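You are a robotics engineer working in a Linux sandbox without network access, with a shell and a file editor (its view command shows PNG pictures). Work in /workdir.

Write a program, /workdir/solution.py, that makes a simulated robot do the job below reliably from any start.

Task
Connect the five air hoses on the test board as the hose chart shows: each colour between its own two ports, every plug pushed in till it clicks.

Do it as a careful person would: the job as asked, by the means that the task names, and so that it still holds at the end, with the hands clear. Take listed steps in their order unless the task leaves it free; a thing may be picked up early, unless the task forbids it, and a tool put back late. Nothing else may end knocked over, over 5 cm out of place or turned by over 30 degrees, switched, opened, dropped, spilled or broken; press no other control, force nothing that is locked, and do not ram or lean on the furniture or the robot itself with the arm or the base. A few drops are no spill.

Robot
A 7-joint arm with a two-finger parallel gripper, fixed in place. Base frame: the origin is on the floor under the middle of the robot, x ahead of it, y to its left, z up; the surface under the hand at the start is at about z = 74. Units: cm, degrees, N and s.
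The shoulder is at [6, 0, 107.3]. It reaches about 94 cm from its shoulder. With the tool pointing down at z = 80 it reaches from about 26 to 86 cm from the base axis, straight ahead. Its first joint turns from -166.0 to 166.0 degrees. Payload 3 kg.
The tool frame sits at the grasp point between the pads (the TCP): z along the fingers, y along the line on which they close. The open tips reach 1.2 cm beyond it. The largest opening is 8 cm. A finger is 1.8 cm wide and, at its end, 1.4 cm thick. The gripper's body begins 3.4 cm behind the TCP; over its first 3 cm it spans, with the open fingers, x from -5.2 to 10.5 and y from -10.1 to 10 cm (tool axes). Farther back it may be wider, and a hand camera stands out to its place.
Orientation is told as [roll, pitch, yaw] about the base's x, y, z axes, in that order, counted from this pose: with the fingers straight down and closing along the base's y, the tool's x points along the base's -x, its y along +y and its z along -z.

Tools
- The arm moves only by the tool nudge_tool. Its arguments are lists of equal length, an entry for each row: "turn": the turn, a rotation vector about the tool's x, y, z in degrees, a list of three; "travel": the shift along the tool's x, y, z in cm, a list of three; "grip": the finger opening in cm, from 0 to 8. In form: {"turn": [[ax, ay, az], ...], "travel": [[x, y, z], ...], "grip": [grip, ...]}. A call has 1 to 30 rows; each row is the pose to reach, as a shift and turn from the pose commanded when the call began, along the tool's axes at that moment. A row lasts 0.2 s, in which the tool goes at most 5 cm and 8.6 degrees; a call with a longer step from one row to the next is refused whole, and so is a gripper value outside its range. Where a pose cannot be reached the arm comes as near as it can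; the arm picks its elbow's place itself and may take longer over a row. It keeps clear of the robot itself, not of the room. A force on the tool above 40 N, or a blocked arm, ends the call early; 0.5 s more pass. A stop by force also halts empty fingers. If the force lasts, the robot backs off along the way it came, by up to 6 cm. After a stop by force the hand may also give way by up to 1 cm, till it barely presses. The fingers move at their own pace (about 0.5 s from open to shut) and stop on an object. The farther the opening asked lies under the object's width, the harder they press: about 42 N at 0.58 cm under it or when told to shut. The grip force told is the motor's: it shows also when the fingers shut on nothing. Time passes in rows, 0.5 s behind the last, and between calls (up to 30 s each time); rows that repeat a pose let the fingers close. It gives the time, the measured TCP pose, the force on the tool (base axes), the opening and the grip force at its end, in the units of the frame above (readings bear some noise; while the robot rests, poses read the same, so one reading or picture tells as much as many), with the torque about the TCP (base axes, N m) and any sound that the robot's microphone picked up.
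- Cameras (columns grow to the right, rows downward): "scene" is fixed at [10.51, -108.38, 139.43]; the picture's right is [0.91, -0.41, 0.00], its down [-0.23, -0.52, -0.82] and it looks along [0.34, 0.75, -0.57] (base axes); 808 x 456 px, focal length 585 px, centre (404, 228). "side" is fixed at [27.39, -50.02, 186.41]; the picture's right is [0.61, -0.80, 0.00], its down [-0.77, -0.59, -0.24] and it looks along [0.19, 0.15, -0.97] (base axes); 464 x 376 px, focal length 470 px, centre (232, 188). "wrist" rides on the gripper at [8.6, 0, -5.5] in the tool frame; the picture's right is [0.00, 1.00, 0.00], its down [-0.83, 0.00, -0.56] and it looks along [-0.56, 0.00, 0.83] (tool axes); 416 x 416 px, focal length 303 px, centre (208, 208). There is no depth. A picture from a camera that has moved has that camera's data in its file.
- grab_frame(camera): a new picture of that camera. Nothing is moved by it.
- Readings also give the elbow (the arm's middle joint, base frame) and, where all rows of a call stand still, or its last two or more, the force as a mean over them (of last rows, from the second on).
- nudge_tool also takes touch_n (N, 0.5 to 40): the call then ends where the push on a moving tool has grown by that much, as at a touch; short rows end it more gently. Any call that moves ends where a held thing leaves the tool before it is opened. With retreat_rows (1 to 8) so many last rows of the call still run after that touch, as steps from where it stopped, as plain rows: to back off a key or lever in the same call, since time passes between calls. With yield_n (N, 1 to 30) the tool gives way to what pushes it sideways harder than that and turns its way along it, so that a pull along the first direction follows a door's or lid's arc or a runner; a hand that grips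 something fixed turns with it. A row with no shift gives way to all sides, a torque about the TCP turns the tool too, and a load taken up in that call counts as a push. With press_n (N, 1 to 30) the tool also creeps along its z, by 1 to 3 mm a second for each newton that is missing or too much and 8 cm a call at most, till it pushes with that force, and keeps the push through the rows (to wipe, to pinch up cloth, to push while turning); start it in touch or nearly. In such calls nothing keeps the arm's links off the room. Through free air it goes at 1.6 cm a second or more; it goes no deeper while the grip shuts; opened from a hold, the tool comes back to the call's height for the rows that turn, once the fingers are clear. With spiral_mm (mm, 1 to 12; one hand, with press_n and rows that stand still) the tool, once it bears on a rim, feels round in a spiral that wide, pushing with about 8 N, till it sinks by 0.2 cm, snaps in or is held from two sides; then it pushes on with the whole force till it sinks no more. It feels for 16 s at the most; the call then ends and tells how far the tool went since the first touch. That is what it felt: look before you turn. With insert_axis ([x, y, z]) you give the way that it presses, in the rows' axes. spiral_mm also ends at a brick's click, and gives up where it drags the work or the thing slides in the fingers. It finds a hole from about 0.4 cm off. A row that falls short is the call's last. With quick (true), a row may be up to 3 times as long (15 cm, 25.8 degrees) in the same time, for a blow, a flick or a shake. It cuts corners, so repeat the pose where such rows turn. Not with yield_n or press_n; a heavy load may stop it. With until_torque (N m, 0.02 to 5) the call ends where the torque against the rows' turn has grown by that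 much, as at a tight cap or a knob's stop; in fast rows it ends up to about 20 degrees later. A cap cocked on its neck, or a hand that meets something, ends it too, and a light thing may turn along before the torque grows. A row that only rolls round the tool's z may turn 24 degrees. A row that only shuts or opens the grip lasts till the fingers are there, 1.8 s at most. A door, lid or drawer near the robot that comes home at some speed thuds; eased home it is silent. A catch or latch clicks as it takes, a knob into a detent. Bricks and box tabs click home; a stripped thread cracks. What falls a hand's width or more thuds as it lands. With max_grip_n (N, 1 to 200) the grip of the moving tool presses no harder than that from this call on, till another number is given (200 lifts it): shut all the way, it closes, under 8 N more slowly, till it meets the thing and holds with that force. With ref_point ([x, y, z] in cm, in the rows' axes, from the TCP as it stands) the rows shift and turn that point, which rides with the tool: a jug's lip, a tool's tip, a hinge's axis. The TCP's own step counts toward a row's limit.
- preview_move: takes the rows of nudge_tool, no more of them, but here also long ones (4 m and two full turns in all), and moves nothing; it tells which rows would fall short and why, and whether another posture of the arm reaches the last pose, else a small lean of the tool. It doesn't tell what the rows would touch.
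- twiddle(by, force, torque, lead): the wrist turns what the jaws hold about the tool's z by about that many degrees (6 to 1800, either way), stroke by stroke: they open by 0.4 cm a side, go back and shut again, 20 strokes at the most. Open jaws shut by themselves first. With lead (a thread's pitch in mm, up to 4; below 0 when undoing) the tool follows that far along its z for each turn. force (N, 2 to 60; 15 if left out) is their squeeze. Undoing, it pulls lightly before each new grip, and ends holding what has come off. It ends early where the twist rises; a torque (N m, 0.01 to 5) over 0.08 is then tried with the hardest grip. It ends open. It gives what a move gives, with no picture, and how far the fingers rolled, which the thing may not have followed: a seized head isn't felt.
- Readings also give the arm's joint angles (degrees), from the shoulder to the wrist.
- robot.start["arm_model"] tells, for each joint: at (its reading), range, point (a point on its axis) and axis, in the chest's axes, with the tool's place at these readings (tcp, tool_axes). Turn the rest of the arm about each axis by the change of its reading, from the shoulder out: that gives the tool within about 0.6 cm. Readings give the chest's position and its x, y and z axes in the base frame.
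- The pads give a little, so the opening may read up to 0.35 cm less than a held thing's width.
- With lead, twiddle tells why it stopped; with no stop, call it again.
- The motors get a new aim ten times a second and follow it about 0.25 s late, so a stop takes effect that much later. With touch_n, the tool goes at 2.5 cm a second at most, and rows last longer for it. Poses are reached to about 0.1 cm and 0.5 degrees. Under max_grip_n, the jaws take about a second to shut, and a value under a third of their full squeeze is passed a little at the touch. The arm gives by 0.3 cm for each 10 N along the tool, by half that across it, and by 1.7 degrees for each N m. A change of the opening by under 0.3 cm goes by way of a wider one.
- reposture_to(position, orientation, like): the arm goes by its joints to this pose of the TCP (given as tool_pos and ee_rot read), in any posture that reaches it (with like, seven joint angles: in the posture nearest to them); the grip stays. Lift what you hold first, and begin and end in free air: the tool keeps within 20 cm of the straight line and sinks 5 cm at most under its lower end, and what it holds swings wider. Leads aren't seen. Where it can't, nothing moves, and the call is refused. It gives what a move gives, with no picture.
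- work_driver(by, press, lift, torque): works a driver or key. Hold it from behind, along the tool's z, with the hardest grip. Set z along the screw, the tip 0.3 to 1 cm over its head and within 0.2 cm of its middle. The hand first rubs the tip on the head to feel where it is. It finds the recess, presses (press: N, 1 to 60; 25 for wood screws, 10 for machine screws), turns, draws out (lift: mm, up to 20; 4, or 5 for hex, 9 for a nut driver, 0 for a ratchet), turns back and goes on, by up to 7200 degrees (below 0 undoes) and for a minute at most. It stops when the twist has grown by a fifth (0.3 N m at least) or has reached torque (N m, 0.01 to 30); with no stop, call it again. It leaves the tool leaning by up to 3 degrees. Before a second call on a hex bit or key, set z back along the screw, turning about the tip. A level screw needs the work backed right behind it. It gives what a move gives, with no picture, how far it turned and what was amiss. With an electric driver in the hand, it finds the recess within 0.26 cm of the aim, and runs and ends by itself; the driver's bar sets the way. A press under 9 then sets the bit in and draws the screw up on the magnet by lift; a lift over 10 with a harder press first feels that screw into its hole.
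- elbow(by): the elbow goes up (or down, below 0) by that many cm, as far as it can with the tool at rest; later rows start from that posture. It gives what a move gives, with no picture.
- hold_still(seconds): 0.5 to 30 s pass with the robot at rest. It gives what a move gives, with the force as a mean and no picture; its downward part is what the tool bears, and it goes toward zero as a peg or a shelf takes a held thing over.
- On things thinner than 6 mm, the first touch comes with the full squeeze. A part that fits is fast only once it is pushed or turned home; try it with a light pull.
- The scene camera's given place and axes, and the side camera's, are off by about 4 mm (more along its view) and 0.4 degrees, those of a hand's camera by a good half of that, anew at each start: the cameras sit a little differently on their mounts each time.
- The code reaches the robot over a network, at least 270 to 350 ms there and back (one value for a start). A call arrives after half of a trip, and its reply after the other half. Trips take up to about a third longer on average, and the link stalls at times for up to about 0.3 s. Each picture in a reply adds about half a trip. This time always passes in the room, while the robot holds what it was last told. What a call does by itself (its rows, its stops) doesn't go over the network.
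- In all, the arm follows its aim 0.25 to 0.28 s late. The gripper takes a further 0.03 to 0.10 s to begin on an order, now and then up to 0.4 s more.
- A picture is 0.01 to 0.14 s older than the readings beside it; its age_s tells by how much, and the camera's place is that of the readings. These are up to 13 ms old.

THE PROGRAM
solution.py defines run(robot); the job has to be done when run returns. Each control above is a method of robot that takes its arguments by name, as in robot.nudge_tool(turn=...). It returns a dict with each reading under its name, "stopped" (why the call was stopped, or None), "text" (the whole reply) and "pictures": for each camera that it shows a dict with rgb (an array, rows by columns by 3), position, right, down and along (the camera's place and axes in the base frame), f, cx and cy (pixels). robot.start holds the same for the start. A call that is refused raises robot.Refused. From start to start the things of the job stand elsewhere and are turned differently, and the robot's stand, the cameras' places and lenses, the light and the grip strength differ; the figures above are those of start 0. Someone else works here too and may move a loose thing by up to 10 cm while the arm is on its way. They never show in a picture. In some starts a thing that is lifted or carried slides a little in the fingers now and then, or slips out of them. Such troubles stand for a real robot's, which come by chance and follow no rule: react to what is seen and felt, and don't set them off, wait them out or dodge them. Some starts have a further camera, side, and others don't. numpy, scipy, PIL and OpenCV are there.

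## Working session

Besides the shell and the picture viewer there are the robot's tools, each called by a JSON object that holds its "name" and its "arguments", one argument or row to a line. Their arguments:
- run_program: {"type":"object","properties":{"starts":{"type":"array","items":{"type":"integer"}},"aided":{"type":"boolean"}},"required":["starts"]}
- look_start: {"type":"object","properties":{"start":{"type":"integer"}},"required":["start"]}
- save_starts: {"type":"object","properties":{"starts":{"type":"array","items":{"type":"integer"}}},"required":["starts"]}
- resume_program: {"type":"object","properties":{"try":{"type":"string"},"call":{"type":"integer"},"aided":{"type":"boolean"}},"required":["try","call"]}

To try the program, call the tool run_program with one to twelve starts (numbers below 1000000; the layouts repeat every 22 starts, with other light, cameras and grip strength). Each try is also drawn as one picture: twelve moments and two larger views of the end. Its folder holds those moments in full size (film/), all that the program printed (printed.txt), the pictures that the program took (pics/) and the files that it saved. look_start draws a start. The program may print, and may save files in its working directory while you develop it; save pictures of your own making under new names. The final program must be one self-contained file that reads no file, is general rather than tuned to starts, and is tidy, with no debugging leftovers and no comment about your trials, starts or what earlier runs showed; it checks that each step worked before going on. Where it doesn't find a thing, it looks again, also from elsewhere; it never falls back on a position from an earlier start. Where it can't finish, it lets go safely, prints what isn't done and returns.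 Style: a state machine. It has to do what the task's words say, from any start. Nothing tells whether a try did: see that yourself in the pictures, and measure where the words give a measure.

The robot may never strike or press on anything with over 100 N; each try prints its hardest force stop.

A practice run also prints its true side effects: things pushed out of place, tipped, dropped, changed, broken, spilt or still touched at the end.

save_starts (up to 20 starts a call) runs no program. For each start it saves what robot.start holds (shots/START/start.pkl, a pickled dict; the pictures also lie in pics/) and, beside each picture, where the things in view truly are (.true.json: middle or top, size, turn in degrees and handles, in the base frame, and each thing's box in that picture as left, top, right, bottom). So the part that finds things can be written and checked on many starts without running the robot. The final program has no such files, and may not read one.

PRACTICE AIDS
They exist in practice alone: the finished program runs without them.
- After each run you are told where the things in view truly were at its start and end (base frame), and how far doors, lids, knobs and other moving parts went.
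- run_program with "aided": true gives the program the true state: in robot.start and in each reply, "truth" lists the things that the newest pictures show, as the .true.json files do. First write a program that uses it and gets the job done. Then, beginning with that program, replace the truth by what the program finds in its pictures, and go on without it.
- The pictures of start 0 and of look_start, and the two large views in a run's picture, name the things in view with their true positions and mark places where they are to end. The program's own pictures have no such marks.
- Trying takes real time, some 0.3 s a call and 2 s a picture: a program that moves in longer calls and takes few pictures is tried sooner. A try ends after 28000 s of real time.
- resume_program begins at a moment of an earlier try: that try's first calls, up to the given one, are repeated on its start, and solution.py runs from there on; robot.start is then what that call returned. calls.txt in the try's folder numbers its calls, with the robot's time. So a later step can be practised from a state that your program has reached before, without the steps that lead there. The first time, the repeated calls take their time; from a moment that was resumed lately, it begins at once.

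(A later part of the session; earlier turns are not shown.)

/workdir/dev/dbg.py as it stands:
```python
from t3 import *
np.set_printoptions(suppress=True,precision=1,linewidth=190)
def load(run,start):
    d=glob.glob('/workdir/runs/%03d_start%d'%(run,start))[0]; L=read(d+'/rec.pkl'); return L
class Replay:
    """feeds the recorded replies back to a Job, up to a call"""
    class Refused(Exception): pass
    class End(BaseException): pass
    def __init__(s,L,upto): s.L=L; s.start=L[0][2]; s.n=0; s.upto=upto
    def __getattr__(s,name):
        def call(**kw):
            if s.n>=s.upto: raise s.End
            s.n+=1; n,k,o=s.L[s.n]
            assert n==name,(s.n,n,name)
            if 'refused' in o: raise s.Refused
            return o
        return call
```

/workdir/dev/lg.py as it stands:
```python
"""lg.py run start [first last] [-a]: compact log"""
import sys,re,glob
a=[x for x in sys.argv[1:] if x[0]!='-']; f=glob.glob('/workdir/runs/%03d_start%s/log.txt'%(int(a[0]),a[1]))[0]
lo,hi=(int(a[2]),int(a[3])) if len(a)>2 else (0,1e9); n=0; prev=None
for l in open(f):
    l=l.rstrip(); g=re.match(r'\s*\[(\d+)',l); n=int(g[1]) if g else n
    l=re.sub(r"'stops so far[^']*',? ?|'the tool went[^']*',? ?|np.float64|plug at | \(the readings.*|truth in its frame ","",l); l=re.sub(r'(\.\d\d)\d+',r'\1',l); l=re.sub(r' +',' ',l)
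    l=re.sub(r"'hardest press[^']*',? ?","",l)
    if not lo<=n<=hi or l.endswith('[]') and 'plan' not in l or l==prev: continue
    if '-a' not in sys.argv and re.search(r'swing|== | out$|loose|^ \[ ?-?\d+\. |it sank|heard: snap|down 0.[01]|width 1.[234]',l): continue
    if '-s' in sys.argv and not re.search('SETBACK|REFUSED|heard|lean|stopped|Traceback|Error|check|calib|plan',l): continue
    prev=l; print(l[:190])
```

View /workdir/runs/022_start8/film.png

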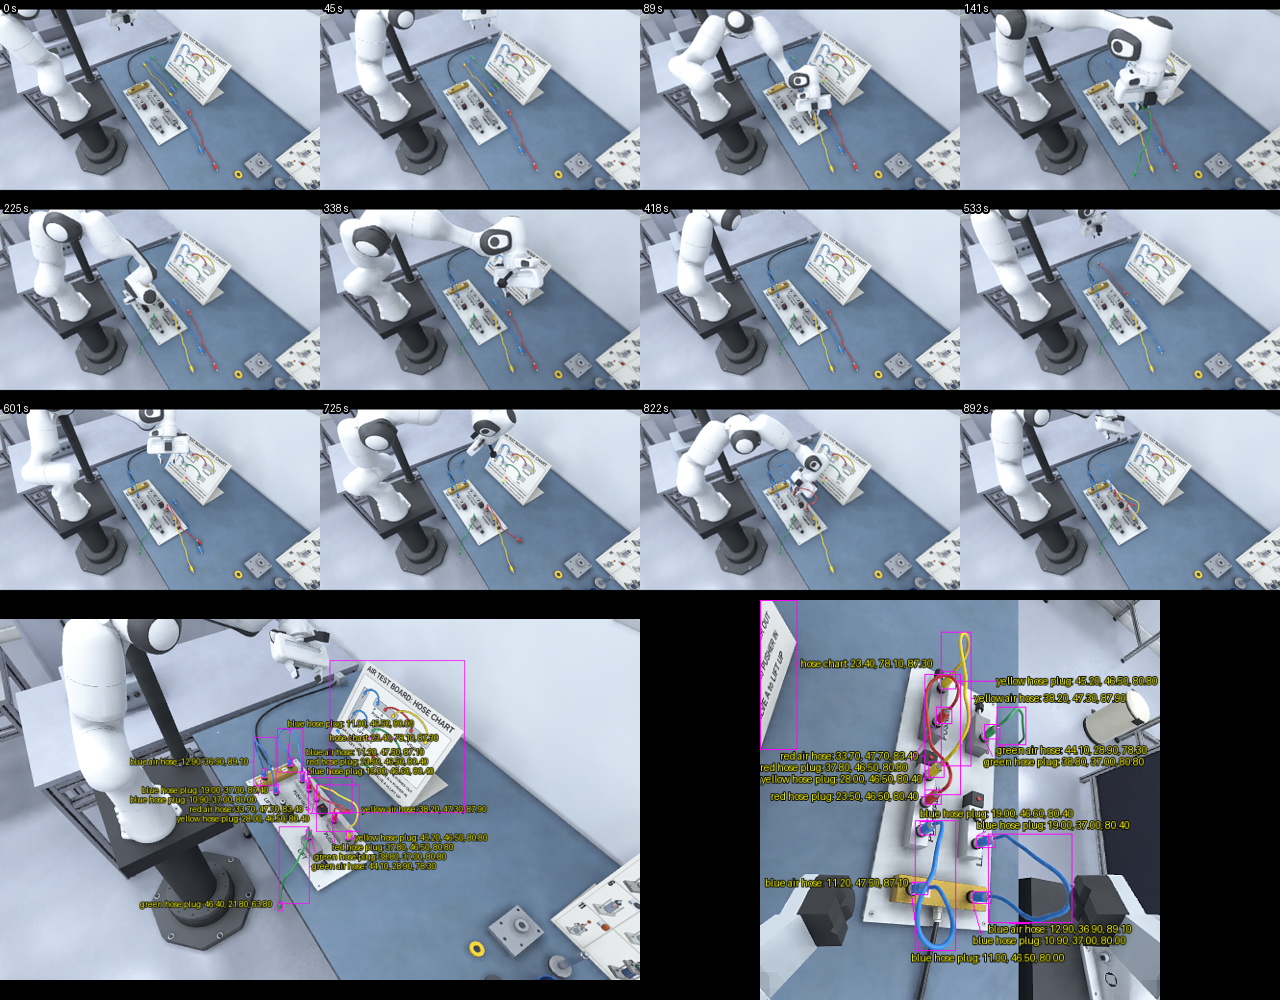

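```bash
cd /workdir/dev; export OMP_NUM_THREADS=1; cat t24.py; python t24.py 17 19 21 22 | cut -c1-200
```

```text
import re,glob,sys,numpy as np,collections
out=collections.defaultdict(list)
for d in sorted(sum([glob.glob('/workdir/runs/%03d_start*'%int(r)) for r in sys.argv[1:]],[])):
    step=None; lay={}
    for l in open(d+'/log.txt'):
        m=re.search(r'== \w+ [\d.]+ (.*)',l)
        if m: step=m[1]
        m=re.search(r'lay (\w+) plug at \[(.*?)\] (\S+)',l)
        if m: lay[m[1]]=(step,np.array(m[2].split(),float)[:2].round(),round(float(m[3])))
        m=re.search(r'close \[(.*?)\] (\S+) (\S+)',l)
        if m and step in('AIR 1','AIR 2','LIFT A','PUSH A','PUSH B'):
            c={'A':'blue'}.get(step[0]) or {'LIFT A':'green','PUSH A':'red','PUSH B':'yellow'}[step]
            if c in lay: s,p,y=lay.pop(c); out[s].append('%s:(%d,%d)%d>(%d,%d)%d/%d'%(d.split('start')[1],*p,y,*np.round(np.array(m[1].split(),float)[:2]),float(m[2]),float(m[3])))
for k,v in out.items(): print(k,' '.join(v))
LIFT P 0:(15,28)10>(17,29)33/14 1:(15,28)10>(14,27)9/11 4:(15,28)10>(17,27)17/17 9:(15,28)10>(16,29)27/17 1:(15,28)10>(17,26)12/12 2:(15,28)10>(16,26)8/10 3:(15,28)10>(16,27)17/17 4:(15,28)10>(17,26)1
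LIFT UP 0:(-11,-35)-101>(-11,-36)-101/16 4:(-11,-35)-101>(-14,-35)-111/15 9:(-11,-35)-101>(-8,-36)-113/18 1:(-8,-36)-88>(-6,-37)-99/15 2:(-8,-36)-88>(-10,-37)-95/14 3:(-8,-36)-88>(-6,-36)-87/19 4:(-8,
PUSH P 0:(14,35)31>(5,38)72/14 1:(14,35)31>(14,30)-13/3 4:(14,35)31>(11,37)56/10 9:(14,35)31>(11,36)49/10 1:(14,35)31>(13,36)50/9 2:(14,35)31>(16,33)32/7 3:(14,35)31>(22,24)1/0 4:(14,35)31>(12,33)39/4
PUSHER OUT 0:(7,-35)-46>(12,-31)-42/35 1:(8,-35)-49>(11,-35)-69/11 2:(11,-34)-40>(14,-34)-55/17 3:(6,-35)-58>(5,-35)-91/31 4:(8,-35)-49>(4,-34)-67/31 5:(8,-35)-49>(12,-23)20/24 6:(13,-33)-30>(7,-34)-5
PUSHER IN 0:(0,-42)-92>(-1,-41)-118/7 1:(0,-42)-92>(-2,-42)-96/16 4:(0,-42)-92>(0,-43)-95/9 9:(0,-42)-92>(-1,-42)-93/18 1:(1,-42)-86>(1,-43)-88/14 2:(-1,-42)-95>(-2,-43)-96/17 3:(1,-42)-86>(-1,-42)-99
AIR 1 12:(15,43)30>(20,-5)-103/-2 12:(17,42)22>(-6,26)-137/14
```

```bash
cd /workdir/dev; export OMP_NUM_THREADS=1; python lg.py 22 11 | cut -c1-230 | sed -n 28,70p; echo; python lg.py 22 14 | cut -c1-230 | tail -52 | head -30
```

```text
[128] close [13.65 31.07 0.96] 28.8 15.7 0.95 0.0 True | [-0.03 -0.01 0.04]
[128] grasp 0.0 0.0 0 46.0 [-0.45 0. 0.75] [ 0. -1. 0.] 3.2
[132] held 0.14 0.13 1.41 | [ 0.16 -0.02 0. ]
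[134] held 0.18 0.19 1.36 | [ 0.2 0.01 -0.02]
[136] pushed [0.01 0.11 1.49] aside 0.08 tip 0.08 tail 0.04 False [ 1.2 -0.2 6.1] 271.8
[137] again [0.08 0.13 1.14] True [ 0.8 -0. 17. ] 274.2
[141] stands [-0.06 0.08 1.09] 0.97 | [-0.16 -0.06 -0.03]
[149] plan ['green [ -7.6 -37.3 1. ]'] ('green [ -7.6 -37.3 1. ]', (-11.5), (0.0)) []
[154] close [ -7.67 -37.31 0.99] -91.3 17.8 0.97 0.0 True | [-0.03 0.02 0.01]
[154] grasp 0.0 0.0 0 42.0 [-0.45 0. 0.96] [ 0. -1. 0.] 3.2
[158] held -0.04 -0.03 1.39 | [-0.08 -0.03 -0.13]
[161] held -0.04 -0.03 1.35 | [ 0.02 -0.02 -0.26]
[163] pushed [-0.19 -0.34 1.89] aside -0.19 tip 0.08 tail -0.08 False [0.4 0.5 7.2] 339.4
[164] again [-0.18 -0.31 1.49] False [ 1.6 0.9 16. ] 341.9
[166] held -0.82 -0.1 1.25 | [-0.87 -0.06 -0.42]
[168] pushed [-0.48 -0.27 1.86] aside -0.48 tip 0.27 tail -0.58 False [0.4 0.3 7.6] 364.4
[169] again [-0.48 -0.28 1.85] False [-5.6 3.5 20.4] 366.9
[171] held -0.92 -0.21 1.25 | [-0.96 0.06 -0.37]
[173] pushed [0.54 0.23 1.99] aside 0.54 tip 0.75 tail -0.12 False [0.6 0.1 7.6] 381.2
[174] again [0.56 0.25 1.97] False [-4. 1.7 19.5] 383.7
[176] held -0.86 None 1.25 | [-1.02 -0.01 -0.28]
[178] pushed [0.36 0. 1.55] aside 0.36 tip 0.21 tail -0.12 False [-0.5 -0.2 8.2] 406.2
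[179] again [0.37 0. 1.54] False [-0.4 1.3 19.3] 408.6
[181] held -0.9 None 1.21 | [-1.04 0.03 -0.2 ]
[183] pushed [-0.06 -0.01 1.59] aside -0.06 tip -0.15 tail -0.12 False [-0.8 0.6 5.8] 420.0
[184] again [-0. -0.01 1.54] False [-3.2 1. 19.4] 422.6
[186] held -0.92 None 1.23 | [-1.09 0.05 -0.26]
 [188 nudge_tool t=441.6] ['stopped in row 3: the held thing left the tool; the commanded pose is now the measured one']
[188] pushed [ 0.82 -0.27 1.27] aside 0.82 tip -0.09 tail 0.38 False [-0.2 0.1 7.2] 441.6
[190] SETBACK the hose left the fingers
[208] plan ['green [-9.1 7.8 1.8]'] None []
[229] plan ['green [-9.1 7.9 1.9]'] None []
[230] SETBACK found no green plug that the hand can get at
[239] plan ['green [-8.9 7.9 2.1]'] None []
[254] plan ['green [-9.1 7.8 1.8]'] None []
[275] plan ['green [-9.1 7.8 1.8]'] None []
[276] SETBACK found no green plug that the hand can get at
[288] plan ['red [22.4 -9.1 0.6]', 'red [ 20.2 -43.6 0.6]'] ('red [22.4 -9.1 0.6]', (-8.4), (1.66)) []
[293] close [22.35 -9.2 0.65] 85.2 0.0 0.97 0.0 True | [-0.01 -0.02 -0.07]
[293] grasp 1.66 0.0 0 42.0 [-0.45 0. 0.96] [ 0. -1. 0.] 3.2
[297] held 0.1 0.12 1.36 | [ 0.03 -0.04 0. ]
[299] lay red [ 13.3 -33.5 0.9] -37.5
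[301] held 0.06 -0.02 1.36 | [ 0.08 -0.05 0.03]

[275] SETBACK the fingers met something on their way to the blue [ 8.7 45.8 0.8]
[285] plan ['blue [ 8.7 45.8 0.8]'] ('blue [ 8.7 45.8 0.8]', (1.2), (8.33)) []
[291] close [ 8.68 45.88 0.89] 71.4 12.1 0.96 0.0 True | [-0.08 0.01 -0.03]
[291] grasp 5.0 0.0 0 46.0 [-0.45 0. 0.96] [ 0. -1. 0.] 2.3
 [293 nudge_tool t=608.8] ["stopped in row 7: the force on the tool changed by as much as was asked; the commanded pose now lies on the row's line, as far along as the tool got"]
[293] down 0.44 [0.1 1. 0.9]
[294] SETBACK the fingers met something on their way to the blue [ 8.7 45.9 0.9]
[304] plan ['blue [ 8.7 45.9 0.9]'] ('blue [ 8.7 45.9 0.9]', (8.4), (16.0)) ['blue [21.4 38. 0.6]']
[309] close [ 8.7 45.87 0.87] 71.6 11.2 0.96 0.0 True | [-0.08 0.03 -0.01]
[309] grasp 0.0 0.0 0 45.0 [-0.45 0. 0.96] [ 0. -1. 0.] 2.3
 [311 nudge_tool t=646.2] ["stopped in row 7: the force on the tool changed by as much as was asked; the commanded pose now lies on the row's line, as far along as the tool got"]
[311] down 0.53 [ 0.5 -0.3 2.5]
[312] SETBACK the fingers met something on their way to the blue [ 8.7 45.9 0.9]
[322] plan ['blue [ 8.7 45.9 0.9]'] ('blue [ 8.7 45.9 0.9]', (16.4), (24.0)) ['blue [21.4 38. 0.6]']
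[327] close [ 8.67 45.85 0.88] 71.4 11.6 0.96 0.0 True | [-0.05 0.02 -0.01]
[327] grasp 0.0 0.0 0 45.0 [-0.45 0. 0.96] [ 0. -1. 0.] 2.3
 [329 nudge_tool t=682.5] ["stopped in row 7: the force on the tool changed by as much as was asked; the commanded pose now lies on the row's line, as far along as the tool got"]
[329] down 0.52 [-1. 0.1 2. ]
[330] SETBACK the fingers met something on their way to the blue [ 8.7 45.8 0.9]
[340] plan ['blue [ 8.7 45.8 0.9]'] ('blue [ 8.7 45.8 0.9]', (24.4), (32.0)) ['blue [21.4 38. 0.6]']
[345] close [ 8.7 45.88 0.82] 72.0 8.4 0.96 0.0 True | [-0.09 0.04 0.04]
[345] grasp 0.0 0.0 0 45.0 [-0.45 0. 0.96] [ 0. -1. 0.] 2.3
 [347 nudge_tool t=718.2] ["stopped in row 6: the force on the tool changed by as much as was asked; the commanded pose now lies on the row's line, as far along as the tool got"]
[347] down 0.56 [-0.2 0.9 0.2]
[348] SETBACK the fingers met something on their way to the blue [ 8.7 45.9 0.8]
[357] plan ['blue [ 8.7 45.9 0.8]'] ('blue [ 8.7 45.9 0.8]', (32.1), (40.0)) ['blue [21.4 38. 0.6]']
[362] close [ 8.66 45.87 0.87] 71.9 11.0 0.96 0.0 True | [-0.07 0. -0.01]
[362] grasp 0.0 0.0 0 45.0 [-0.45 0. 0.96] [ 0. -1. 0.] 2.3
 [364 nudge_tool t=753.2] ["stopped in row 7: the force on the tool changed by as much as was asked; the commanded pose now lies on the row's line, as far along as the tool got"]
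[364] down 0.5 [0. 0. 0.]
```

```bash
cd /workdir/dev; export OMP_NUM_THREADS=1; python t24.py 17 19 21 22 | fold -w 220; cat pic.py mont.py; python lg.py 22 14 | cut -c1-200 | grep -n "AIR 1\|lay blue"; python pic.py 22 14 289 290 291 308 309
```

```text
LIFT P 0:(15,28)10>(17,29)33/14 1:(15,28)10>(14,27)9/11 4:(15,28)10>(17,27)17/17 9:(15,28)10>(16,29)27/17 1:(15,28)10>(17,26)12/12 2:(15,28)10>(16,26)8/10 3:(15,28)10>(16,27)17/17 4:(15,28)10>(17,26)13/15 5:(15,28)10>(17
,26)16/18 6:(15,28)10>(15,28)21/17 7:(15,28)10>(17,25)9/17 9:(15,28)10>(17,29)34/15 0:(15,28)10>(15,29)22/7 10:(14,30)19>(15,28)18/17 11:(15,28)10>(16,26)6/13 12:(15,28)10>(11,34)46/17 13:(15,28)10>(14,28)17/16 14:(15,28
)10>(13,32)38/18 15:(15,28)10>(18,25)10/15 8:(15,28)10>(19,25)17/17 0:(15,28)10>(17,25)8/16 10:(15,28)10>(17,25)11/19 11:(15,28)10>(14,31)28/15 12:(15,28)10>(12,33)39/14 13:(15,28)10>(17,26)18/9 14:(15,28)10>(6,37)65/15 
15:(15,28)10>(15,29)23/14 8:(15,28)10>(16,27)16/12
LIFT UP 0:(-11,-35)-101>(-11,-36)-101/16 4:(-11,-35)-101>(-14,-35)-111/15 9:(-11,-35)-101>(-8,-36)-113/18 1:(-8,-36)-88>(-6,-37)-99/15 2:(-8,-36)-88>(-10,-37)-95/14 3:(-8,-36)-88>(-6,-36)-87/19 4:(-8,-36)-88>(-10,-36)-96
/15 5:(-8,-36)-88>(-5,-37)-80/18 6:(-8,-36)-88>(-8,-35)-74/19 7:(-8,-36)-88>(-7,-37)-85/15 9:(-8,-36)-88>(-5,-37)-111/14 10:(-8,-36)-88>(-8,-37)-90/17 11:(-8,-36)-88>(1,-35)-116/32 12:(-8,-36)-88>(-6,-37)-86/16 13:(-8,-3
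6)-88>(-10,-37)-95/16 15:(-8,-36)-88>(-7,-37)-88/17 8:(-8,-36)-88>(-5,-37)-80/18 0:(-8,-36)-88>(-6,-37)-83/17 10:(-8,-36)-88>(-10,-36)-98/17 11:(-8,-36)-88>(-8,-37)-91/17 12:(-8,-36)-88>(-10,-37)-96/16 13:(-8,-36)-88>(-9
,-37)-92/19 14:(-8,-36)-88>(-6,-37)-83/16 15:(-8,-36)-88>(-5,-37)-80/17
PUSH P 0:(14,35)31>(5,38)72/14 1:(14,35)31>(14,30)-13/3 4:(14,35)31>(11,37)56/10 9:(14,35)31>(11,36)49/10 1:(14,35)31>(13,36)50/9 2:(14,35)31>(16,33)32/7 3:(14,35)31>(22,24)1/0 4:(14,35)31>(12,33)39/4 5:(16,34)21>(17,32)
12/15 6:(14,35)31>(16,31)19/4 7:(14,35)31>(12,35)45/8 9:(14,35)31>(12,32)34/3
PUSHER OUT 0:(7,-35)-46>(12,-31)-42/35 1:(8,-35)-49>(11,-35)-69/11 2:(11,-34)-40>(14,-34)-55/17 3:(6,-35)-58>(5,-35)-91/31 4:(8,-35)-49>(4,-34)-67/31 5:(8,-35)-49>(12,-23)20/24 6:(13,-33)-30>(7,-34)-57/22 7:(8,-35)-49>(6
,-34)-65/35 9:(8,-35)-49>(4,-35)-87/23 0:(8,-35)-49>(8,-34)-67/31 14:(10,-34)-51>(5,-35)-66/22 15:(8,-35)-49>(6,-34)-55/28 0:(15,-33)-30>(1,-35)-97/19 10:(15,-33)-30>(8,-33)-45/25 11:(13,-34)-38>(10,-35)-70/19 12:(15,-33
)-30>(16,-33)-49/16 13:(13,-34)-38>(20,-31)-40/17 14:(15,-33)-30>(11,-35)-64/15 15:(15,-33)-30>(7,-34)-56/28 8:(13,-34)-38>(11,-33)-48/31
PUSHER IN 0:(0,-42)-92>(-1,-41)-118/7 1:(0,-42)-92>(-2,-42)-96/16 4:(0,-42)-92>(0,-43)-95/9 9:(0,-42)-92>(-1,-42)-93/18 1:(1,-42)-86>(1,-43)-88/14 2:(-1,-42)-95>(-2,-43)-96/17 3:(1,-42)-86>(-1,-42)-99/17 4:(-1,-42)-95>(5
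,-42)-69/20 5:(1,-42)-86>(-2,-43)-99/15 6:(1,-42)-86>(2,-43)-78/14 7:(1,-42)-86>(-3,-42)-105/18 9:(1,-42)-86>(0,-43)-90/15 0:(6,-42)-69>(26,-6)-6/18 10:(1,-42)-86>(0,-43)-91/15 11:(6,-42)-69>(9,-42)-63/20 12:(1,-42)-86>(
1,-43)-87/17 13:(6,-42)-69>(3,-43)-82/16 14:(1,-42)-86>(0,-43)-93/11 15:(1,-42)-86>(-3,-42)-96/16 8:(1,-42)-86>(-3,-43)-98/17
AIR 1 12:(15,43)30>(20,-5)-103/-2 12:(17,42)22>(-6,26)-137/14
"""pic.py run start call.. : montage of the pictures of these calls (scene ones cropped round the board)"""
import sys,dbg,snap
from main import *
from mont import mont
def pics(run,start,calls,cols=4,scale=1.0,at=(3,0,5),half=110):
    L=dbg.load(run,start); B=snap.load(run,start,calls[0]).arm.board; ims=[]
    for c in calls:
        while not L[c][2].get('pictures'): c+=1
        (k,p),=list(L[c][2]['pictures'].items())[:1]; v=View.of(p); im=v.rgb[...,::-1]
        if k=='scene':
            q=np.clip(v.project(B.apply(at)).astype(int),half,[808-half,456-half]); im=cv2.resize(im[q[1]-half:q[1]+half,q[0]-half:q[0]+half],(416,416),interpolation=cv2.INTER_CUBIC)
        ims.append(im)
    mont(ims,'../v/a.png',cols,scale,[str(c) for c in calls])
if __name__=='__main__':
    a=list(map(int,sys.argv[1:])); pics(a[0],a[1],a[2:])
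import sys,cv2,numpy as np,glob,os
def mont(files,out,cols=4,scale=1.0,labels=None):
    ims=[]
    for i,f in enumerate(files):
        im=cv2.imread(f) if isinstance(f,str) else f.copy()
        im=cv2.resize(im,None,fx=scale,fy=scale,interpolation=cv2.INTER_CUBIC if scale>1 else cv2.INTER_AREA)
        l=labels[i] if labels else (os.path.basename(f)[:-4] if isinstance(f,str) else str(i))
        cv2.putText(im,l,(3,14),0,0.5,(255,255,255),3); cv2.putText(im,l,(3,14),0,0.5,(0,0,200),1); ims.append(im)
    h=max(i.shape[0] for i in ims); w=max(i.shape[1] for i in ims)
    rows=(len(ims)+cols-1)//cols; M=np.zeros((rows*h,cols*w,3),np.uint8)
    for k,i in enumerate(ims): M[k//cols*h:k//cols*h+i.shape[0],k%cols*w:k%cols*w+i.shape[1]]=i
    cv2.imwrite(out,M)
if __name__=='__main__':
    mont(sys.argv[3:],'/workdir/v/a.png',int(sys.argv[1]),float(sys.argv[2]))
23:[111] lay blue [15.4 28. 0.9] 10.0
59:[250] lay blue [15.2 43. 0.9] 30.0
119:[442] check [('PUSHER IN', (1.15), 0.85), ('LIFT UP', (1.04), 0.85), ('LIFT P', (1.09), 0.73), ('AIR 2', (1.15), 0.82), ('LIFT A', (1.1), 0.87), ('PUSHER OUT', (1.16), 0.86), ('AIR 1', (1.21
```

View /workdir/v/a.png

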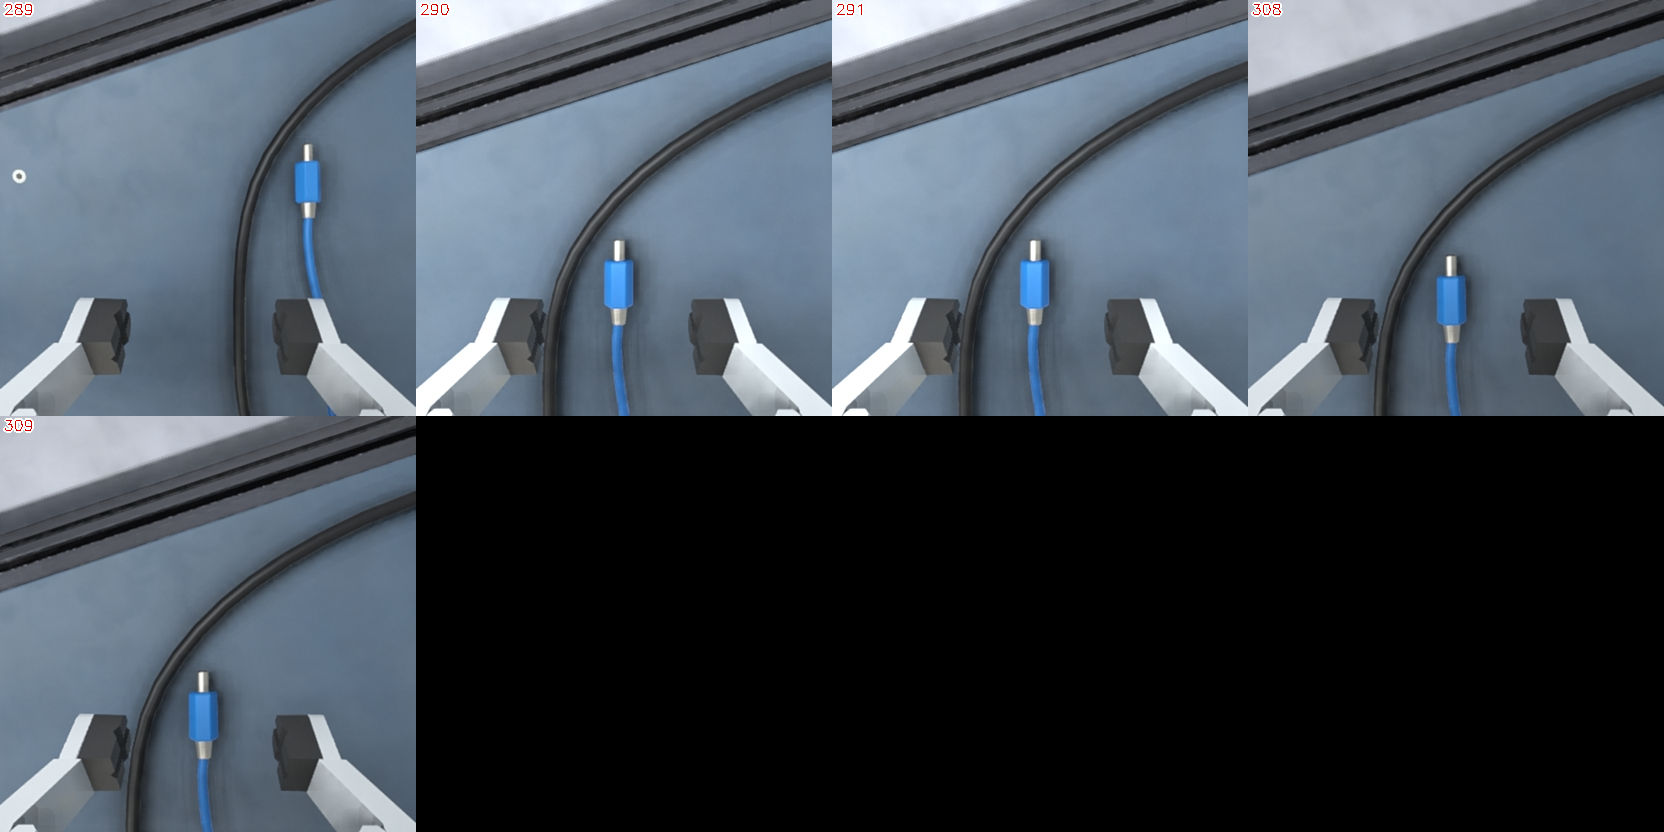

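```bash
cd /workdir/dev; cat p5_room.py
```

```text
# ------------------------------------------------- what the hand must not hit

ARM_RADIUS = 6.2


def box_points(xs, ys, zs, spacing=1.0):
    """Points all over the faces of a box."""
    marks = [np.linspace(low, high, int(np.ceil((high - low) / spacing)) + 1)
             for low, high in (xs, ys, zs)]
    points = box_corners(*marks)
    return points[((points == points.min(0)) | (points == points.max(0))).any(1)]


def hand_points():
    """Points on the hand and the wrist, without the fingers, in the tool's frame."""
    camera = Pose(np.array([9.5, 0.0, -6.8]), CAMERA_IN_TOOL.axes)
    barrel = [radius * heading(angle) + UP * z for angle in range(0, 360, 20)
              for radius, z in ((4.5, -10.5), (4.5, -13), (5, -16), (5.5, -20), (5.5, -26))]
    return np.vstack([
        box_points((-2.1, 2.1), (-10.1, 10.1), (-9.0, -3.4), 1.1),
        box_points((-3.2, 3.2), (-5.0, 5.0), (-10.0, -5.5), 1.3),
        box_points((-5.2, -2.1), (-2.5, 2.5), (-9.0, -4.6), 1.3),
        box_points((3.2, 8.5), (-0.6, 0.6), (-10.5, -7.5), 1.2),
        camera.apply(box_points(*[(-1.2, 1.2)] * 3, 0.8)),
        box_points((-2.5, 2.5), (-8.8, 8.8), (-13.5, -11.0), 2.5), barrel])


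def finger_points(opening):
    """Points on the fingers, in the tool's frame."""
    points = box_points((-0.9, 0.9), (0.0, 1.4), (-3.4, 1.2), 0.6)
    points[:, 1] = opening / 2 + points[:, 1] * (1 + ramp(points[:, 2], -0.9, -3.4))
    return np.vstack([points, points * [1, -1, 1]])


class Room:
    """Maps of the table top: how high things stand, and where hoses lie."""

    CELL = 0.25
    XS, YS = np.arange(-32, 64, CELL), np.arange(-68, 68, CELL)
    GROUND = level_grid(XS, YS, 0.2)
    HAND = hand_points()

    def __init__(self):
        x, y = self.GROUND[..., 0], self.GROUND[..., 1]
        self.board = PLATE[2] * self.within(-PLATE[0], PLATE[0], -PLATE[1], PLATE[1], 0.15)
        for *sides, height in BLOCKS:
            self.board = np.maximum(self.board, height * self.within(*sides, 0.5))
        for top in PORTS.values():
            self.board = np.maximum(self.board, top[2] * self.around(top, PORT_RADIUS + 0.1))
        for top in BUTTONS:
            self.board = np.maximum(self.board, (top[2] + 0.3) * self.around(top, 1.2))
        self.beyond = (x > 22) | (abs(y) > 58)
        self.bare = np.zeros(x.shape, bool)  # where the table has been seen
        self.covered = np.zeros(x.shape, bool)  # where only something else has
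        self.tall = np.zeros(x.shape, bool)
        self.ceiling = np.full(x.shape, CHART_HEIGHT)  # of the tall things
        self.supply = np.zeros(x.shape, bool)  # the black supply hose
        self.hoses = {colour: np.zeros(x.shape, bool) for colour in HOSE_COLOURS}
        self.set_standing([])

    def within(self, x0, x1, y0, y1, border=0.0):
        return np.outer((self.YS >= y0 - border) & (self.YS <= y1 + border),
                        (self.XS >= x0 - border) & (self.XS <= x1 + border))

    def around(self, place, radius):
        return np.hypot(self.XS - place[0], self.YS[:, None] - place[1]) <= radius

    def widened(self, cells, border):
        return cv2.distanceTransform(np.uint8(~cells), cv2.DIST_L2, 5) * self.CELL <= border

    def at(self, grid, points):
        cells = np.rint((np.asarray(points)[..., :2] - [self.XS[0], self.YS[0]]) / self.CELL)
        cells = np.clip(cells.astype(int), 0, [len(self.XS) - 1, len(self.YS) - 1])
        return grid[cells[..., 1], cells[..., 0]]

    def set_standing(self, ports):
        """Takes in which ports hold a plug, and works out the heights that go with that."""
        self.standing = list(ports)
        self.hanging = {step.colour for step in STEPS  # the hoses with just one end plugged in
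                        if step.port in ports and step.partner not in ports}
        self.heights = np.maximum(self.board, self.ceiling * self.widened(self.tall, 1.0))
        self.heights = np.maximum(self.heights, 0.8 * self.supply)
        hoses, loops = np.zeros((2,) + self.board.shape)
        for step in STEPS:
            if step.port in ports:
                top, other = PORTS[step.port], PORTS[step.partner]
                ferrule = top[2] + SEATED_HEIGHT + FERRULE + 0.3
                self.heights = np.maximum(self.heights, ferrule * self.around(top, 1.3))
                hoses = np.maximum(hoses, STUB_HEIGHT * self.around(top, 2.0))
                loops = np.maximum(loops, LOOP_HEIGHT * self.around(top, 12.0))
                if step.partner in ports:
                    arch = self.around(0.7 * top + 0.3 * other, 3.5)
                    hoses = np.maximum(hoses, (STUB_HEIGHT + 2) * arch)
        self.arm_floor = self.ball_floor(np.maximum(self.heights, hoses), ARM_RADIUS)
        self.travel_heights = np.maximum(self.ball_floor(self.heights, 4.0), loops + 3)

    def ball_floor(self, heights, radius):
        """How low the middle of a ball can sink at each place."""
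        cells = round(1 / self.CELL)
        coarse = ndimage.maximum_filter(heights, cells)[cells // 2::cells, cells // 2::cells]
        squares = (np.mgrid[-8:9, -8:9] ** 2).sum(0)
        ball = np.sqrt(np.maximum(radius ** 2 - squares, 0))
        return np.kron(ndimage.grey_dilation(coarse, footprint=ball > 0, structure=ball),
                       np.ones((cells, cells)))

    def bulky(self, cells):
        """The cells that belong to patches wider than hoses."""
        return self.widened(~self.widened(~cells, 1.6), 2.4) & cells

    def take_in(self, sightings):
        """Marks the chart and other tall things: there, no sighting shows the table."""
        bare, covered = np.zeros_like(self.bare), np.zeros_like(self.bare)
        for sighting in sightings:
            seen = sighting.view.sample(sighting.open, self.GROUND) > 0.9
            table = sighting.view.sample(sighting.maps["table"], self.GROUND) > 0.5
            bare |= seen & table
            covered |= self.bulky(seen & ~table)
        self.bare = bare | (self.bare & ~covered)
        self.covered = (self.covered | covered) & ~self.bare
        self.supply |= ~self.bare & self.within(-6, 22, 22, 56) & np.logical_or.reduce(
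            [sighting.view.sample(sighting.maps["black"] * sighting.open, self.GROUND) > 0.5
             for sighting in sightings])
        self.tall = (self.bulky(~self.bare) & self.beyond
                     | self.bulky(self.covered) & ~self.within(-32, 22, -48, 48)
                     & self.within(-12, 64, -68, 68))
        labels, count = ndimage.label(self.bulky(self.covered & self.within(22, 64, -48, 48)))
        if count:
            self.mark_chart(labels == np.bincount(labels[labels > 0]).argmax())
        self.set_standing(self.standing)

    def mark_chart(self, cells):
        """Marks the chart, whose face leans back from the long edge that is nearest the board."""
        hull = cv2.convexHull(np.argwhere(cells)[:, ::-1].astype(np.int32))
        chart = cv2.fillConvexPoly(np.zeros(cells.shape, np.uint8), hull, 1) > 0
        self.tall |= chart
        edge = self.GROUND[cells & self.widened(~cells, 0.3)]

        def edge_length(yaw):
            depths = edge @ heading(yaw)
            return (depths < depths.min() + 0.8).sum() * self.CELL

        yaw = max(range(-35, 36), key=edge_length)
        depth = self.GROUND @ heading(yaw) - (edge @ heading(yaw)).min()
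        sloped = self.widened(chart, 2.0) & (edge_length(yaw) > 25)
        self.ceiling = np.where(sloped, np.clip(CHART_SLOPE * (depth + 1), 0, CHART_HEIGHT),
                                CHART_HEIGHT)

    def blank_out(self, sighting):
        """Hides the seated plugs in a sighting, and the tall things: the chart shows hoses too."""
        view, (height, width) = sighting.view, sighting.open.shape
        pixels = level_grid(np.arange(width) - view.middle[0], np.arange(height) - view.middle[1],
                            view.focal)
        rays = pixels / view.focal @ view.camera.axes.T
        ground = view.camera.place + rays * view.camera.place[2] / np.maximum(-rays[..., 2:], 0.05)
        sighting.open *= self.at(self.widened(~self.tall, 1.0), ground)
        for port in self.standing:
            plug = PORTS[port] + box_corners((-0.7, 0.7), (-0.7, 0.7), (0.0, 2.6))
            if (view.camera.inverse().apply(plug)[:, 2] > 1).all():
                sighting.hide(view.project(plug), 2)

    def note_hoses(self, sightings):
        """Marks where hoses lie, as far as the sightings show the table top."""
        for colour in HOSE_COLOURS:
            shown, seen = np.zeros((2,) + self.bare.shape)
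            for sighting in sightings:
                visible = sighting.view.sample(sighting.open, self.GROUND) > 0.9
                shown += visible & (sighting.view.sample(sighting.maps[colour], self.GROUND) > 0.3)
                seen += visible
            self.hoses[colour] = np.where(seen > 0, shown > 0.55 * seen, self.hoses[colour])

    def hose_near(self, guess):
        """The piece of hose that lies about as guessed, or None."""
        points = self.GROUND[self.hoses[guess.colour] & self.around(guess.place, 1.9)]
        if len(points) < 10:
            return None
        middle = points.mean(0)
        _, spread, axes = np.linalg.svd((points - middle) / np.sqrt(len(points)), False)
        along = axes[0] * np.sign(axes[0] @ guess.axis)
        if spread[0] < 0.6 or spread[1] > 0.3 or along @ guess.axis < 0.75:
            return None
        place = middle + along * ((guess.place - middle) @ along)
        return replace(guess, place=at_height(place, HOSE_RADIUS), yaw=bearing(along), pitch=0.0)

    def trace(self, plug):
        """The pieces of hose that lie on the table behind a plug."""
        pieces, last = [], plug
        for lead in np.arange(4.0, HOSE_LENGTH + 1, 1.5):
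            gap = lead - last.lead
            guess = replace(last, place=last.place - gap * heading(last.yaw), pitch=0.0, lead=lead)
            piece = self.hose_near(guess) if gap < 7.5 else None
            if piece:
                pieces.append(piece)
                last = piece
        return pieces

    def clearance(self, path, opening, heights=None):
        """The least height of the hand and of its fingers over anything, along a path."""
        heights = self.heights if heights is None else heights
        gaps = []
        for points, spare in ((self.HAND, 0.4), (finger_points(opening), 0.0)):
            points = np.array([pose.apply(points) for pose in path])
            gaps.append((points[..., 2] - self.at(heights, points)).min() - spare)
        return min(gaps)

    def clutter(self, plug, others):
        """Heights of the loose plugs, and of the hoses, around a plug or a piece of hose."""
        offset = self.GROUND - plug.place
        own = ((abs(offset @ heading(plug.yaw + 90)) < 1.15)
               & (abs(offset @ heading(plug.yaw)) < 4.5))
        hoses = 2 * HOSE_RADIUS * self.supply
        for colour, cells in self.hoses.items():
            hangs = colour != plug.colour and colour in self.hanging
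            hoses = np.maximum(hoses, (3.0 if hangs else 2 * HOSE_RADIUS)
                               * (cells & ~own if colour == plug.colour else cells))
        plugs = np.zeros(own.shape, bool)
        for other in others:
            if np.linalg.norm(other.place - plug.place) > 1.1:
                for along in (-0.7, 0.0, 0.7):
                    plugs |= self.around(other.place + along * other.axis, 0.85)
        return 1.3 * plugs, hoses

    def arm_clearance(self, bulges):
        """The least height of the arm over anything, from the balls that cover it."""
        return (bulges[..., 2] - self.at(self.arm_floor, bulges)).min(-1)
```

```bash
cd /workdir/dev; cat p4_plugs.py; cat ins.py
```

```text
# -------------------------------------------------------- finding the plugs


def colour_maps(view, white):
    """For each pixel, how much it looks like each hose colour, and like the table."""
    red, green, blue = np.moveaxis(view.rgb / white, -1, 0).astype(np.float32)

    def over(one, other):
        return (one - other) / (one + other + 0.04)

    table = ((over(blue, red) > 0.07) & (over(blue, red) < 0.26) & (over(blue, green) > 0.01)
             & (green > 0.22) & (green < 0.95))
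    return {
        "blue": ramp(over(blue, red), 0.24, 0.42) * ramp(over(blue, green), 0.0, 0.08),
        "green": ramp(over(green, blue), 0.0, 0.16) * ramp(over(green, red), 0.06, 0.18),
        "red": ramp(over(red, green), 0.15, 0.33),
        "yellow": (ramp(over(green, blue), 0.1, 0.34) * ramp(over(green, red), 0.12, 0.04)
                   * ramp(over(red, green), 0.24, 0.16)),
        "black": np.float32(np.maximum(red, np.maximum(green, blue)) < 0.4),
        "table": cv2.morphologyEx(np.float32(table), cv2.MORPH_OPEN, np.ones((5, 5))),
    }


def box_corners(xs, ys, zs):
    return np.array([(x, y, z) for x in xs for y in ys for z in zs], float)


def finger_corners(opening):
    """The corners of the two fingers, in the tool's frame."""
    half = opening / 2
    return [np.vstack([box_corners((-0.9, 0.9), (side * half, side * (half + 1.4)), (1.2,)),
                       box_corners((-1.1, 1.1), (side * half, side * (half + 2.7)), (-3.4,))])
            for side in (1, -1)]


class Sighting:
    """A hand-camera picture, sorted by colour, with the part that the fingers leave open."""

    def __init__(self, view, white, opening):
        self.view = view
        self.maps = colour_maps(view, white)
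        self.open = np.ones(view.rgb.shape[:2], np.float32)
        for corners in finger_corners(opening):
            self.hide(replace(view, camera=CAMERA_IN_TOOL).project(corners), 9)
        x0, x1, y0, y1, height = BLOCKS[0]
        manifold = box_corners((x0, x1), (y0, y1), (PLATE[2], height))
        if (view.camera.inverse().apply(manifold)[:, 2] > 1).all():
            self.maps["yellow"] *= 1 - self.outline(view.project(manifold), 5)
        self.others = {  # for each colour, where hoses of the other colours may hide it
            colour: cv2.dilate(np.float32(np.max(
                [self.maps[other] for other in HOSE_COLOURS if other != colour], 0) > 0.4),
                np.ones((3, 3))) for colour in HOSE_COLOURS}

    def outline(self, pixels, border):
        mask = np.zeros(self.view.rgb.shape[:2], np.uint8)
        hull = cv2.convexHull(np.round(np.clip(pixels, -9999, 9999)).astype(np.int32))
        cv2.fillConvexPoly(mask, hull, 1)
        cv2.polylines(mask, [hull], True, 1, 2 * border)
        return mask

    def hide(self, pixels, border):
        self.open *= 1 - self.outline(pixels, border)

    def at(self, image, points):
        """Smoothly interpolated values of an image at points of any shape."""
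        pixels = self.view.project(points)
        return ndimage.map_coordinates(image, [pixels[..., 1], pixels[..., 0]], order=1)


@dataclass
class Plug:
    """A plug, or a piece of its hose; the yaw points toward the plug's tip."""
    colour: str
    place: np.ndarray
    yaw: float
    pitch: float
    swell: float = 0.0  # by so many pixels its colour spreads past its outline
    match: float = 0.0
    lead: float = 0.0  # for a piece of hose, how far it is from the plug
    exact: bool = False  # whether it was measured from close by

    @property
    def axis(self):
        return plug_pose(self.place, self.yaw, self.pitch).axes[:, 0]

    def is_at(self, other):
        return self.colour == other.colour and np.linalg.norm((self.place - other.place)[:2]) < 0.8

    def __str__(self):
        return "%s %s at %s" % (self.colour, "hose" if self.lead else "plug", self.place.round(1))


STENCIL_ALONG, STENCIL_ACROSS = (grid.ravel() for grid in np.meshgrid(
    np.arange(-3.6, 3.61, 0.1), np.arange(-1.1, 1.11, 0.1)))


def stencil(plug, sighting):
    """Points across a plug as a camera sees it, and the colour that it should show there."""
    along, across = STENCIL_ALONG, abs(STENCIL_ACROSS)
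    ray = plug.place - sighting.view.camera.place
    pixel = np.linalg.norm(ray) / sighting.view.focal
    soft = 0.06 + 0.9 * pixel
    lean = np.clip(unit(ray) @ plug.axis, -0.9, 0.9)
    bulge = abs(lean) / np.sqrt(1 - lean ** 2)
    points = (plug.place + np.outer(along, plug.axis)
              + np.outer(STENCIL_ACROSS, unit(np.cross(plug.axis, ray))))

    def inside(radius, start, end):
        cap = bulge * np.sqrt(np.maximum(radius ** 2 - across ** 2, 0))
        depth = np.minimum(radius - across, np.minimum(along - start, end - along) + cap)
        return ramp(depth + plug.swell * pixel, -soft, soft)

    if lean > 0:
        metal = inside(0.38, -FERRULE, -BODY_HALF)
    else:
        metal = inside(0.3, BODY_HALF, TIP)
    body = inside(BODY_RADIUS, -BODY_HALF, BODY_HALF) * (1 - metal)
    return points, np.maximum(body, inside(HOSE_RADIUS, -9.0, -FERRULE))


def stencil_weights(plug, sightings):
    """How far each stencil point counts in each sighting that shows the plug."""
    weights = []
    for sighting in sightings:
        points = stencil(plug, sighting)[0]
        weight = (sighting.at(sighting.open, points)
                  * (1 - sighting.at(sighting.others[plug.colour], points)))
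        if weight[(abs(STENCIL_ALONG) < BODY_HALF) & (abs(STENCIL_ACROSS) < 0.75)].mean() > 0.45:
            weights.append((sighting, weight * np.where(abs(STENCIL_ALONG) > 2.8, 0.7, 1.0)))
    return weights


def stencil_misses(plug, weights):
    misses = []
    for sighting, weight in weights:
        points, expected = stencil(plug, sighting)
        misses.append(weight * (sighting.at(sighting.maps[plug.colour], points) - expected))
    return np.concatenate(misses)


def rate_plug(plug, sightings):
    """1 where the pictures show just this plug, about 0 where they show none."""
    weights = stencil_weights(plug, sightings)
    if not weights:
        return 0.0
    blank = sum(((weight * stencil(plug, sighting)[1]) ** 2).sum() for sighting, weight in weights)
    return float(1 - (stencil_misses(plug, weights) ** 2).sum() / blank)


def fit_plug(plug, sightings, doubts):
    """Moves a plug to where it suits the pictures; doubts(plug) tells what else speaks against a pose."""
    weights = stencil_weights(plug, sightings)
    if not weights:
        return replace(plug, match=0.0)

    def moved(values):
        change = values - 1
        return replace(plug, place=plug.place + change[:3], yaw=plug.yaw + 30 * change[3],
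                       pitch=plug.pitch + 30 * change[4], swell=plug.swell + 5 * change[5])

    def misses(values):
        guess = moved(values)
        return np.concatenate([stencil_misses(guess, weights), doubts(guess), [guess.swell]])

    best = moved(least_squares(misses, np.ones(6), diff_step=0.01, max_nfev=15, xtol=2e-3).x)
    return replace(best, yaw=wrap(best.yaw), match=rate_plug(best, sightings))


def resting_height(plug):
    """The height of the middle of a plug that touches the table or the plate."""
    sin, cos = abs(np.sin(np.radians(plug.pitch))), np.cos(np.radians(plug.pitch))
    on_plate = abs(plug.place[0]) < PLATE[0] and abs(plug.place[1]) < PLATE[1]
    return on_plate * PLATE[2] + max(LYING_HEIGHT * cos + BODY_HALF * sin,
                                     0.3 * cos + TIP * sin)


def resting_doubts(plug):
    gap = plug.place[2] - resting_height(plug)
    return np.array([1.5 * np.arctan(gap / 0.3) + 5 * min(gap, 0),
                     np.arctan(plug.pitch / 10) + min(plug.pitch, 0) / 5])


def settled(plug):
    """A measured plug, laid flat if it nearly lies flat."""
    flat = resting_height(replace(plug, pitch=0))
    if plug.place[2] < flat + 0.15 and plug.pitch < 7:
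        return replace(plug, pitch=0.0, place=at_height(plug.place, flat))
    return replace(plug, place=at_height(plug.place, max(plug.place[2], resting_height(plug))))


def standing_plug(step, sightings):
    """The upright plug over a step's port that best suits the sightings."""
    top = PORTS[step.port]

    def doubts(plug):
        return np.append(30 * (plug.place - top)[:2], plug.pitch - 90)

    return fit_plug(Plug(step.colour, top + UP * SEATED_HEIGHT, 0, 90), sightings, doubts)


def plug_in_fingers(view, shade):
    """How much farther ahead a held plug sits than assumed, and how much nearer its tail is.

    The view is told in the plug's assumed frame.  What it does not show is given as None.
    """
    marks, eye = np.arange(-3.8, 2.8, 0.02), view.camera.place
    profile = view.sample(shade, level_grid(marks, np.arange(-0.12, 0.13, 0.04), 0)).mean(0)
    coloured = ndimage.binary_closing(profile > 0.5, iterations=8)
    ends = marks[1:][coloured[:-1] & ~coloured[1:]]
    shares = {along: coloured[abs(marks - along) < BODY_HALF].mean()
              for along in ends - BODY_HALF if abs(along) < 1.0}
    along = max(shares, key=shares.get, default=None)
    if along is None or shares[along] < 0.6:
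        return None, None
    hose = ends[abs(along - FERRULE - ends) < 0.4]
    if not len(hose) or hose[-1] > eye[0] - 1.2:
        return along, None
    return along, eye[2] * (1 - (along - FERRULE - eye[0]) / (hose[-1] - eye[0])) - 0.37


def blobs(sighting, colour):
    """The middles of patches of a colour that are as wide as a plug's body."""
    view = sighting.view
    pixels_per_cm = view.focal / (view.camera.place[2] - LYING_HEIGHT)
    mask, bridged = (cv2.morphologyEx(np.uint8(sighting.maps[colour] > 0.4), cv2.MORPH_CLOSE,
                                      np.ones((size, size))) for size in (2, int(pixels_per_cm) + 4))
    mask |= bridged & np.uint8(sighting.others[colour])
    depth = cv2.distanceTransform(mask, cv2.DIST_L2, cv2.DIST_MASK_PRECISE)
    room = cv2.distanceTransform(np.pad(sighting.open, 1).astype(np.uint8), cv2.DIST_L2, 3)
    labels, count = ndimage.label(depth > 0.3 + 0.36 * pixels_per_cm)
    for label in range(1, count + 1):
        pixels = np.argwhere(labels == label)[:, ::-1].astype(float)
        column, row = pixels.mean(0).astype(int)
        if 0.3 < len(pixels) / pixels_per_cm ** 2 < 5 and room[row, column] > pixels_per_cm:
            yield pixels.mean(0)


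def plug_along_ray(sighting, pixel, colour, sightings):
    """The loose plug that best explains a patch of colour in one of the sightings."""
    def on_ray(height, yaw, pitch):
        return Plug(colour, sighting.view.on_level(pixel, height), yaw, pitch)

    fits = []
    for _ in range(2):
        yaw = max(range(0, 360, 12), key=lambda yaw: rate_plug(on_ray(0.8, yaw, 0), [sighting]))
        for turn in (0, 180):
            guesses = [on_ray(height, yaw + turn, pitch) for height, pitch in (
                (0.65, 0), (1.1, 20), (1.7, 30), (2.4, 50), (3.2, 10), (4.5, 0), (6.0, 10))]
            guess = max(guesses, key=lambda plug: rate_plug(plug, sightings) - plug.place[2] / 50)
            fits.append(fit_plug(guess, sightings, resting_doubts))
        best = max(fits, key=lambda plug: plug.match)
        if not 0.3 < best.match < 0.9:
            break
        pixel = sighting.view.project(best.place)
    return best


def find_plugs(sightings, colour, wanted=lambda place: True):
    """The loose plugs of a colour that the sightings show, best match first."""
    fits = []
    for sighting in sightings:
        eye = sighting.view.camera.place
        for pixel in blobs(sighting, colour):
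            ray = unit(sighting.view.ray(pixel))
            known = any(np.linalg.norm(np.cross(plug.place - eye, ray)) < 0.7 and plug.match > 0.88
                        for plug in fits)
            if ray[2] < -0.4 and not known and wanted(sighting.view.on_level(pixel, LYING_HEIGHT)):
                fits.append(plug_along_ray(sighting, pixel, colour, sightings))
    found = []
    for plug in sorted(fits, key=lambda plug: -plug.match):
        if plug.match > 0.6 and wanted(plug.place) and all(
                np.linalg.norm(plug.place - other.place) > 1.1 for other in found):
            found.append(plug)
    return found


def nearest_plug(rough, sightings, least_match):
    """The plug that close sightings show nearest to where one was seen from afar, or None."""
    plugs = find_plugs(sightings, rough.colour,
                       lambda place: np.linalg.norm((place - rough.place)[:2]) < 8)
    plug = min((plug for plug in plugs if plug.match > least_match),
               key=lambda plug: np.linalg.norm(plug.place - rough.place), default=None)
    if plug and len(sightings) == 1:  # a single picture makes a plug seem to stand more steeply
        plug = replace(plug, place=plug.place - 0.2 * UP, pitch=max(plug.pitch - 5, 0))
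    return plug and settled(plug)


"""table of first insertion attempts, all in the nominal plug frame"""
import dbg,snap,glob,re,pickle,sys
from main import *
out=[]
for d in sorted(sum([glob.glob('/workdir/runs/%03d_start*'%int(r)) for r in sys.argv[1:]],[])):
    run,s=map(int,re.findall(r'(\d+)_start(\d+)',d)[0]); L=dbg.load(run,s); cur=None
    for l in open(d+'/log.txt'):
        m=re.match(r'\[(\d+)\]\s+(held|pushed|again)',l)
        if not m: continue
        c=int(m[1])
        if m[2]=='held':
            J=snap.load(run,s,c-1); first=J.at[1]=='take'; a=J.arm; G=J.approach.grasp
            if first: cur=dict(id=(run,s,c),port=J.step.port,colour=J.step.colour,pitch=G.plug.pitch,z0=G.plug.place[2],slant=np.degrees(np.arccos(G.grip.axes[0,2])),sink=G.sink,depth=G.grip.place[2],grip=G.frame.inverse()@G.pose.shifted(UP*G.sink/2),m=[],p=[]); out.append(cur)
            a.reply=[o for n,kw,o in L[:c] if 'tool_pos' in o][-1]; o=L[c][2]; g=cur['grip']; F=a.pose@g.inverse()
            T=[F.inverse().apply(a.board.inverse().apply(t['centre']))-[.1,0,0] for t in o.get('truth',[]) if t['name']==J.step.colour+' hose plug']
            v=replace(View.of(o['pictures']['wrist']),camera=g@CAMERA_IN_TOOL@a.mount); f=plug_in_fingers(v,colour_maps(v,J.white)[J.step.colour])
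            cur['m'].append(([np.nan if x is None else x for x in f],min(T,key=np.linalg.norm) if T else np.full(3,np.nan),a.width))
        elif m[2]=='pushed':
            a.reply=L[c-1][2]; F0=a.pose@g.inverse(); a.reply=L[c][2]; F=a.pose@g.inverse()
            cur['p'].append((F0.inverse().apply(PORTS[J.step.port]),F.inverse().apply(PORTS[J.step.port]),np.degrees(np.arcsin(F0.axes[2,2])),a.heard('snap'),False))
        else: cur['p'][-1]=cur['p'][-1][:4]+(' True ' in l,)
pickle.dump(out,open('ins.pkl','wb'))
```

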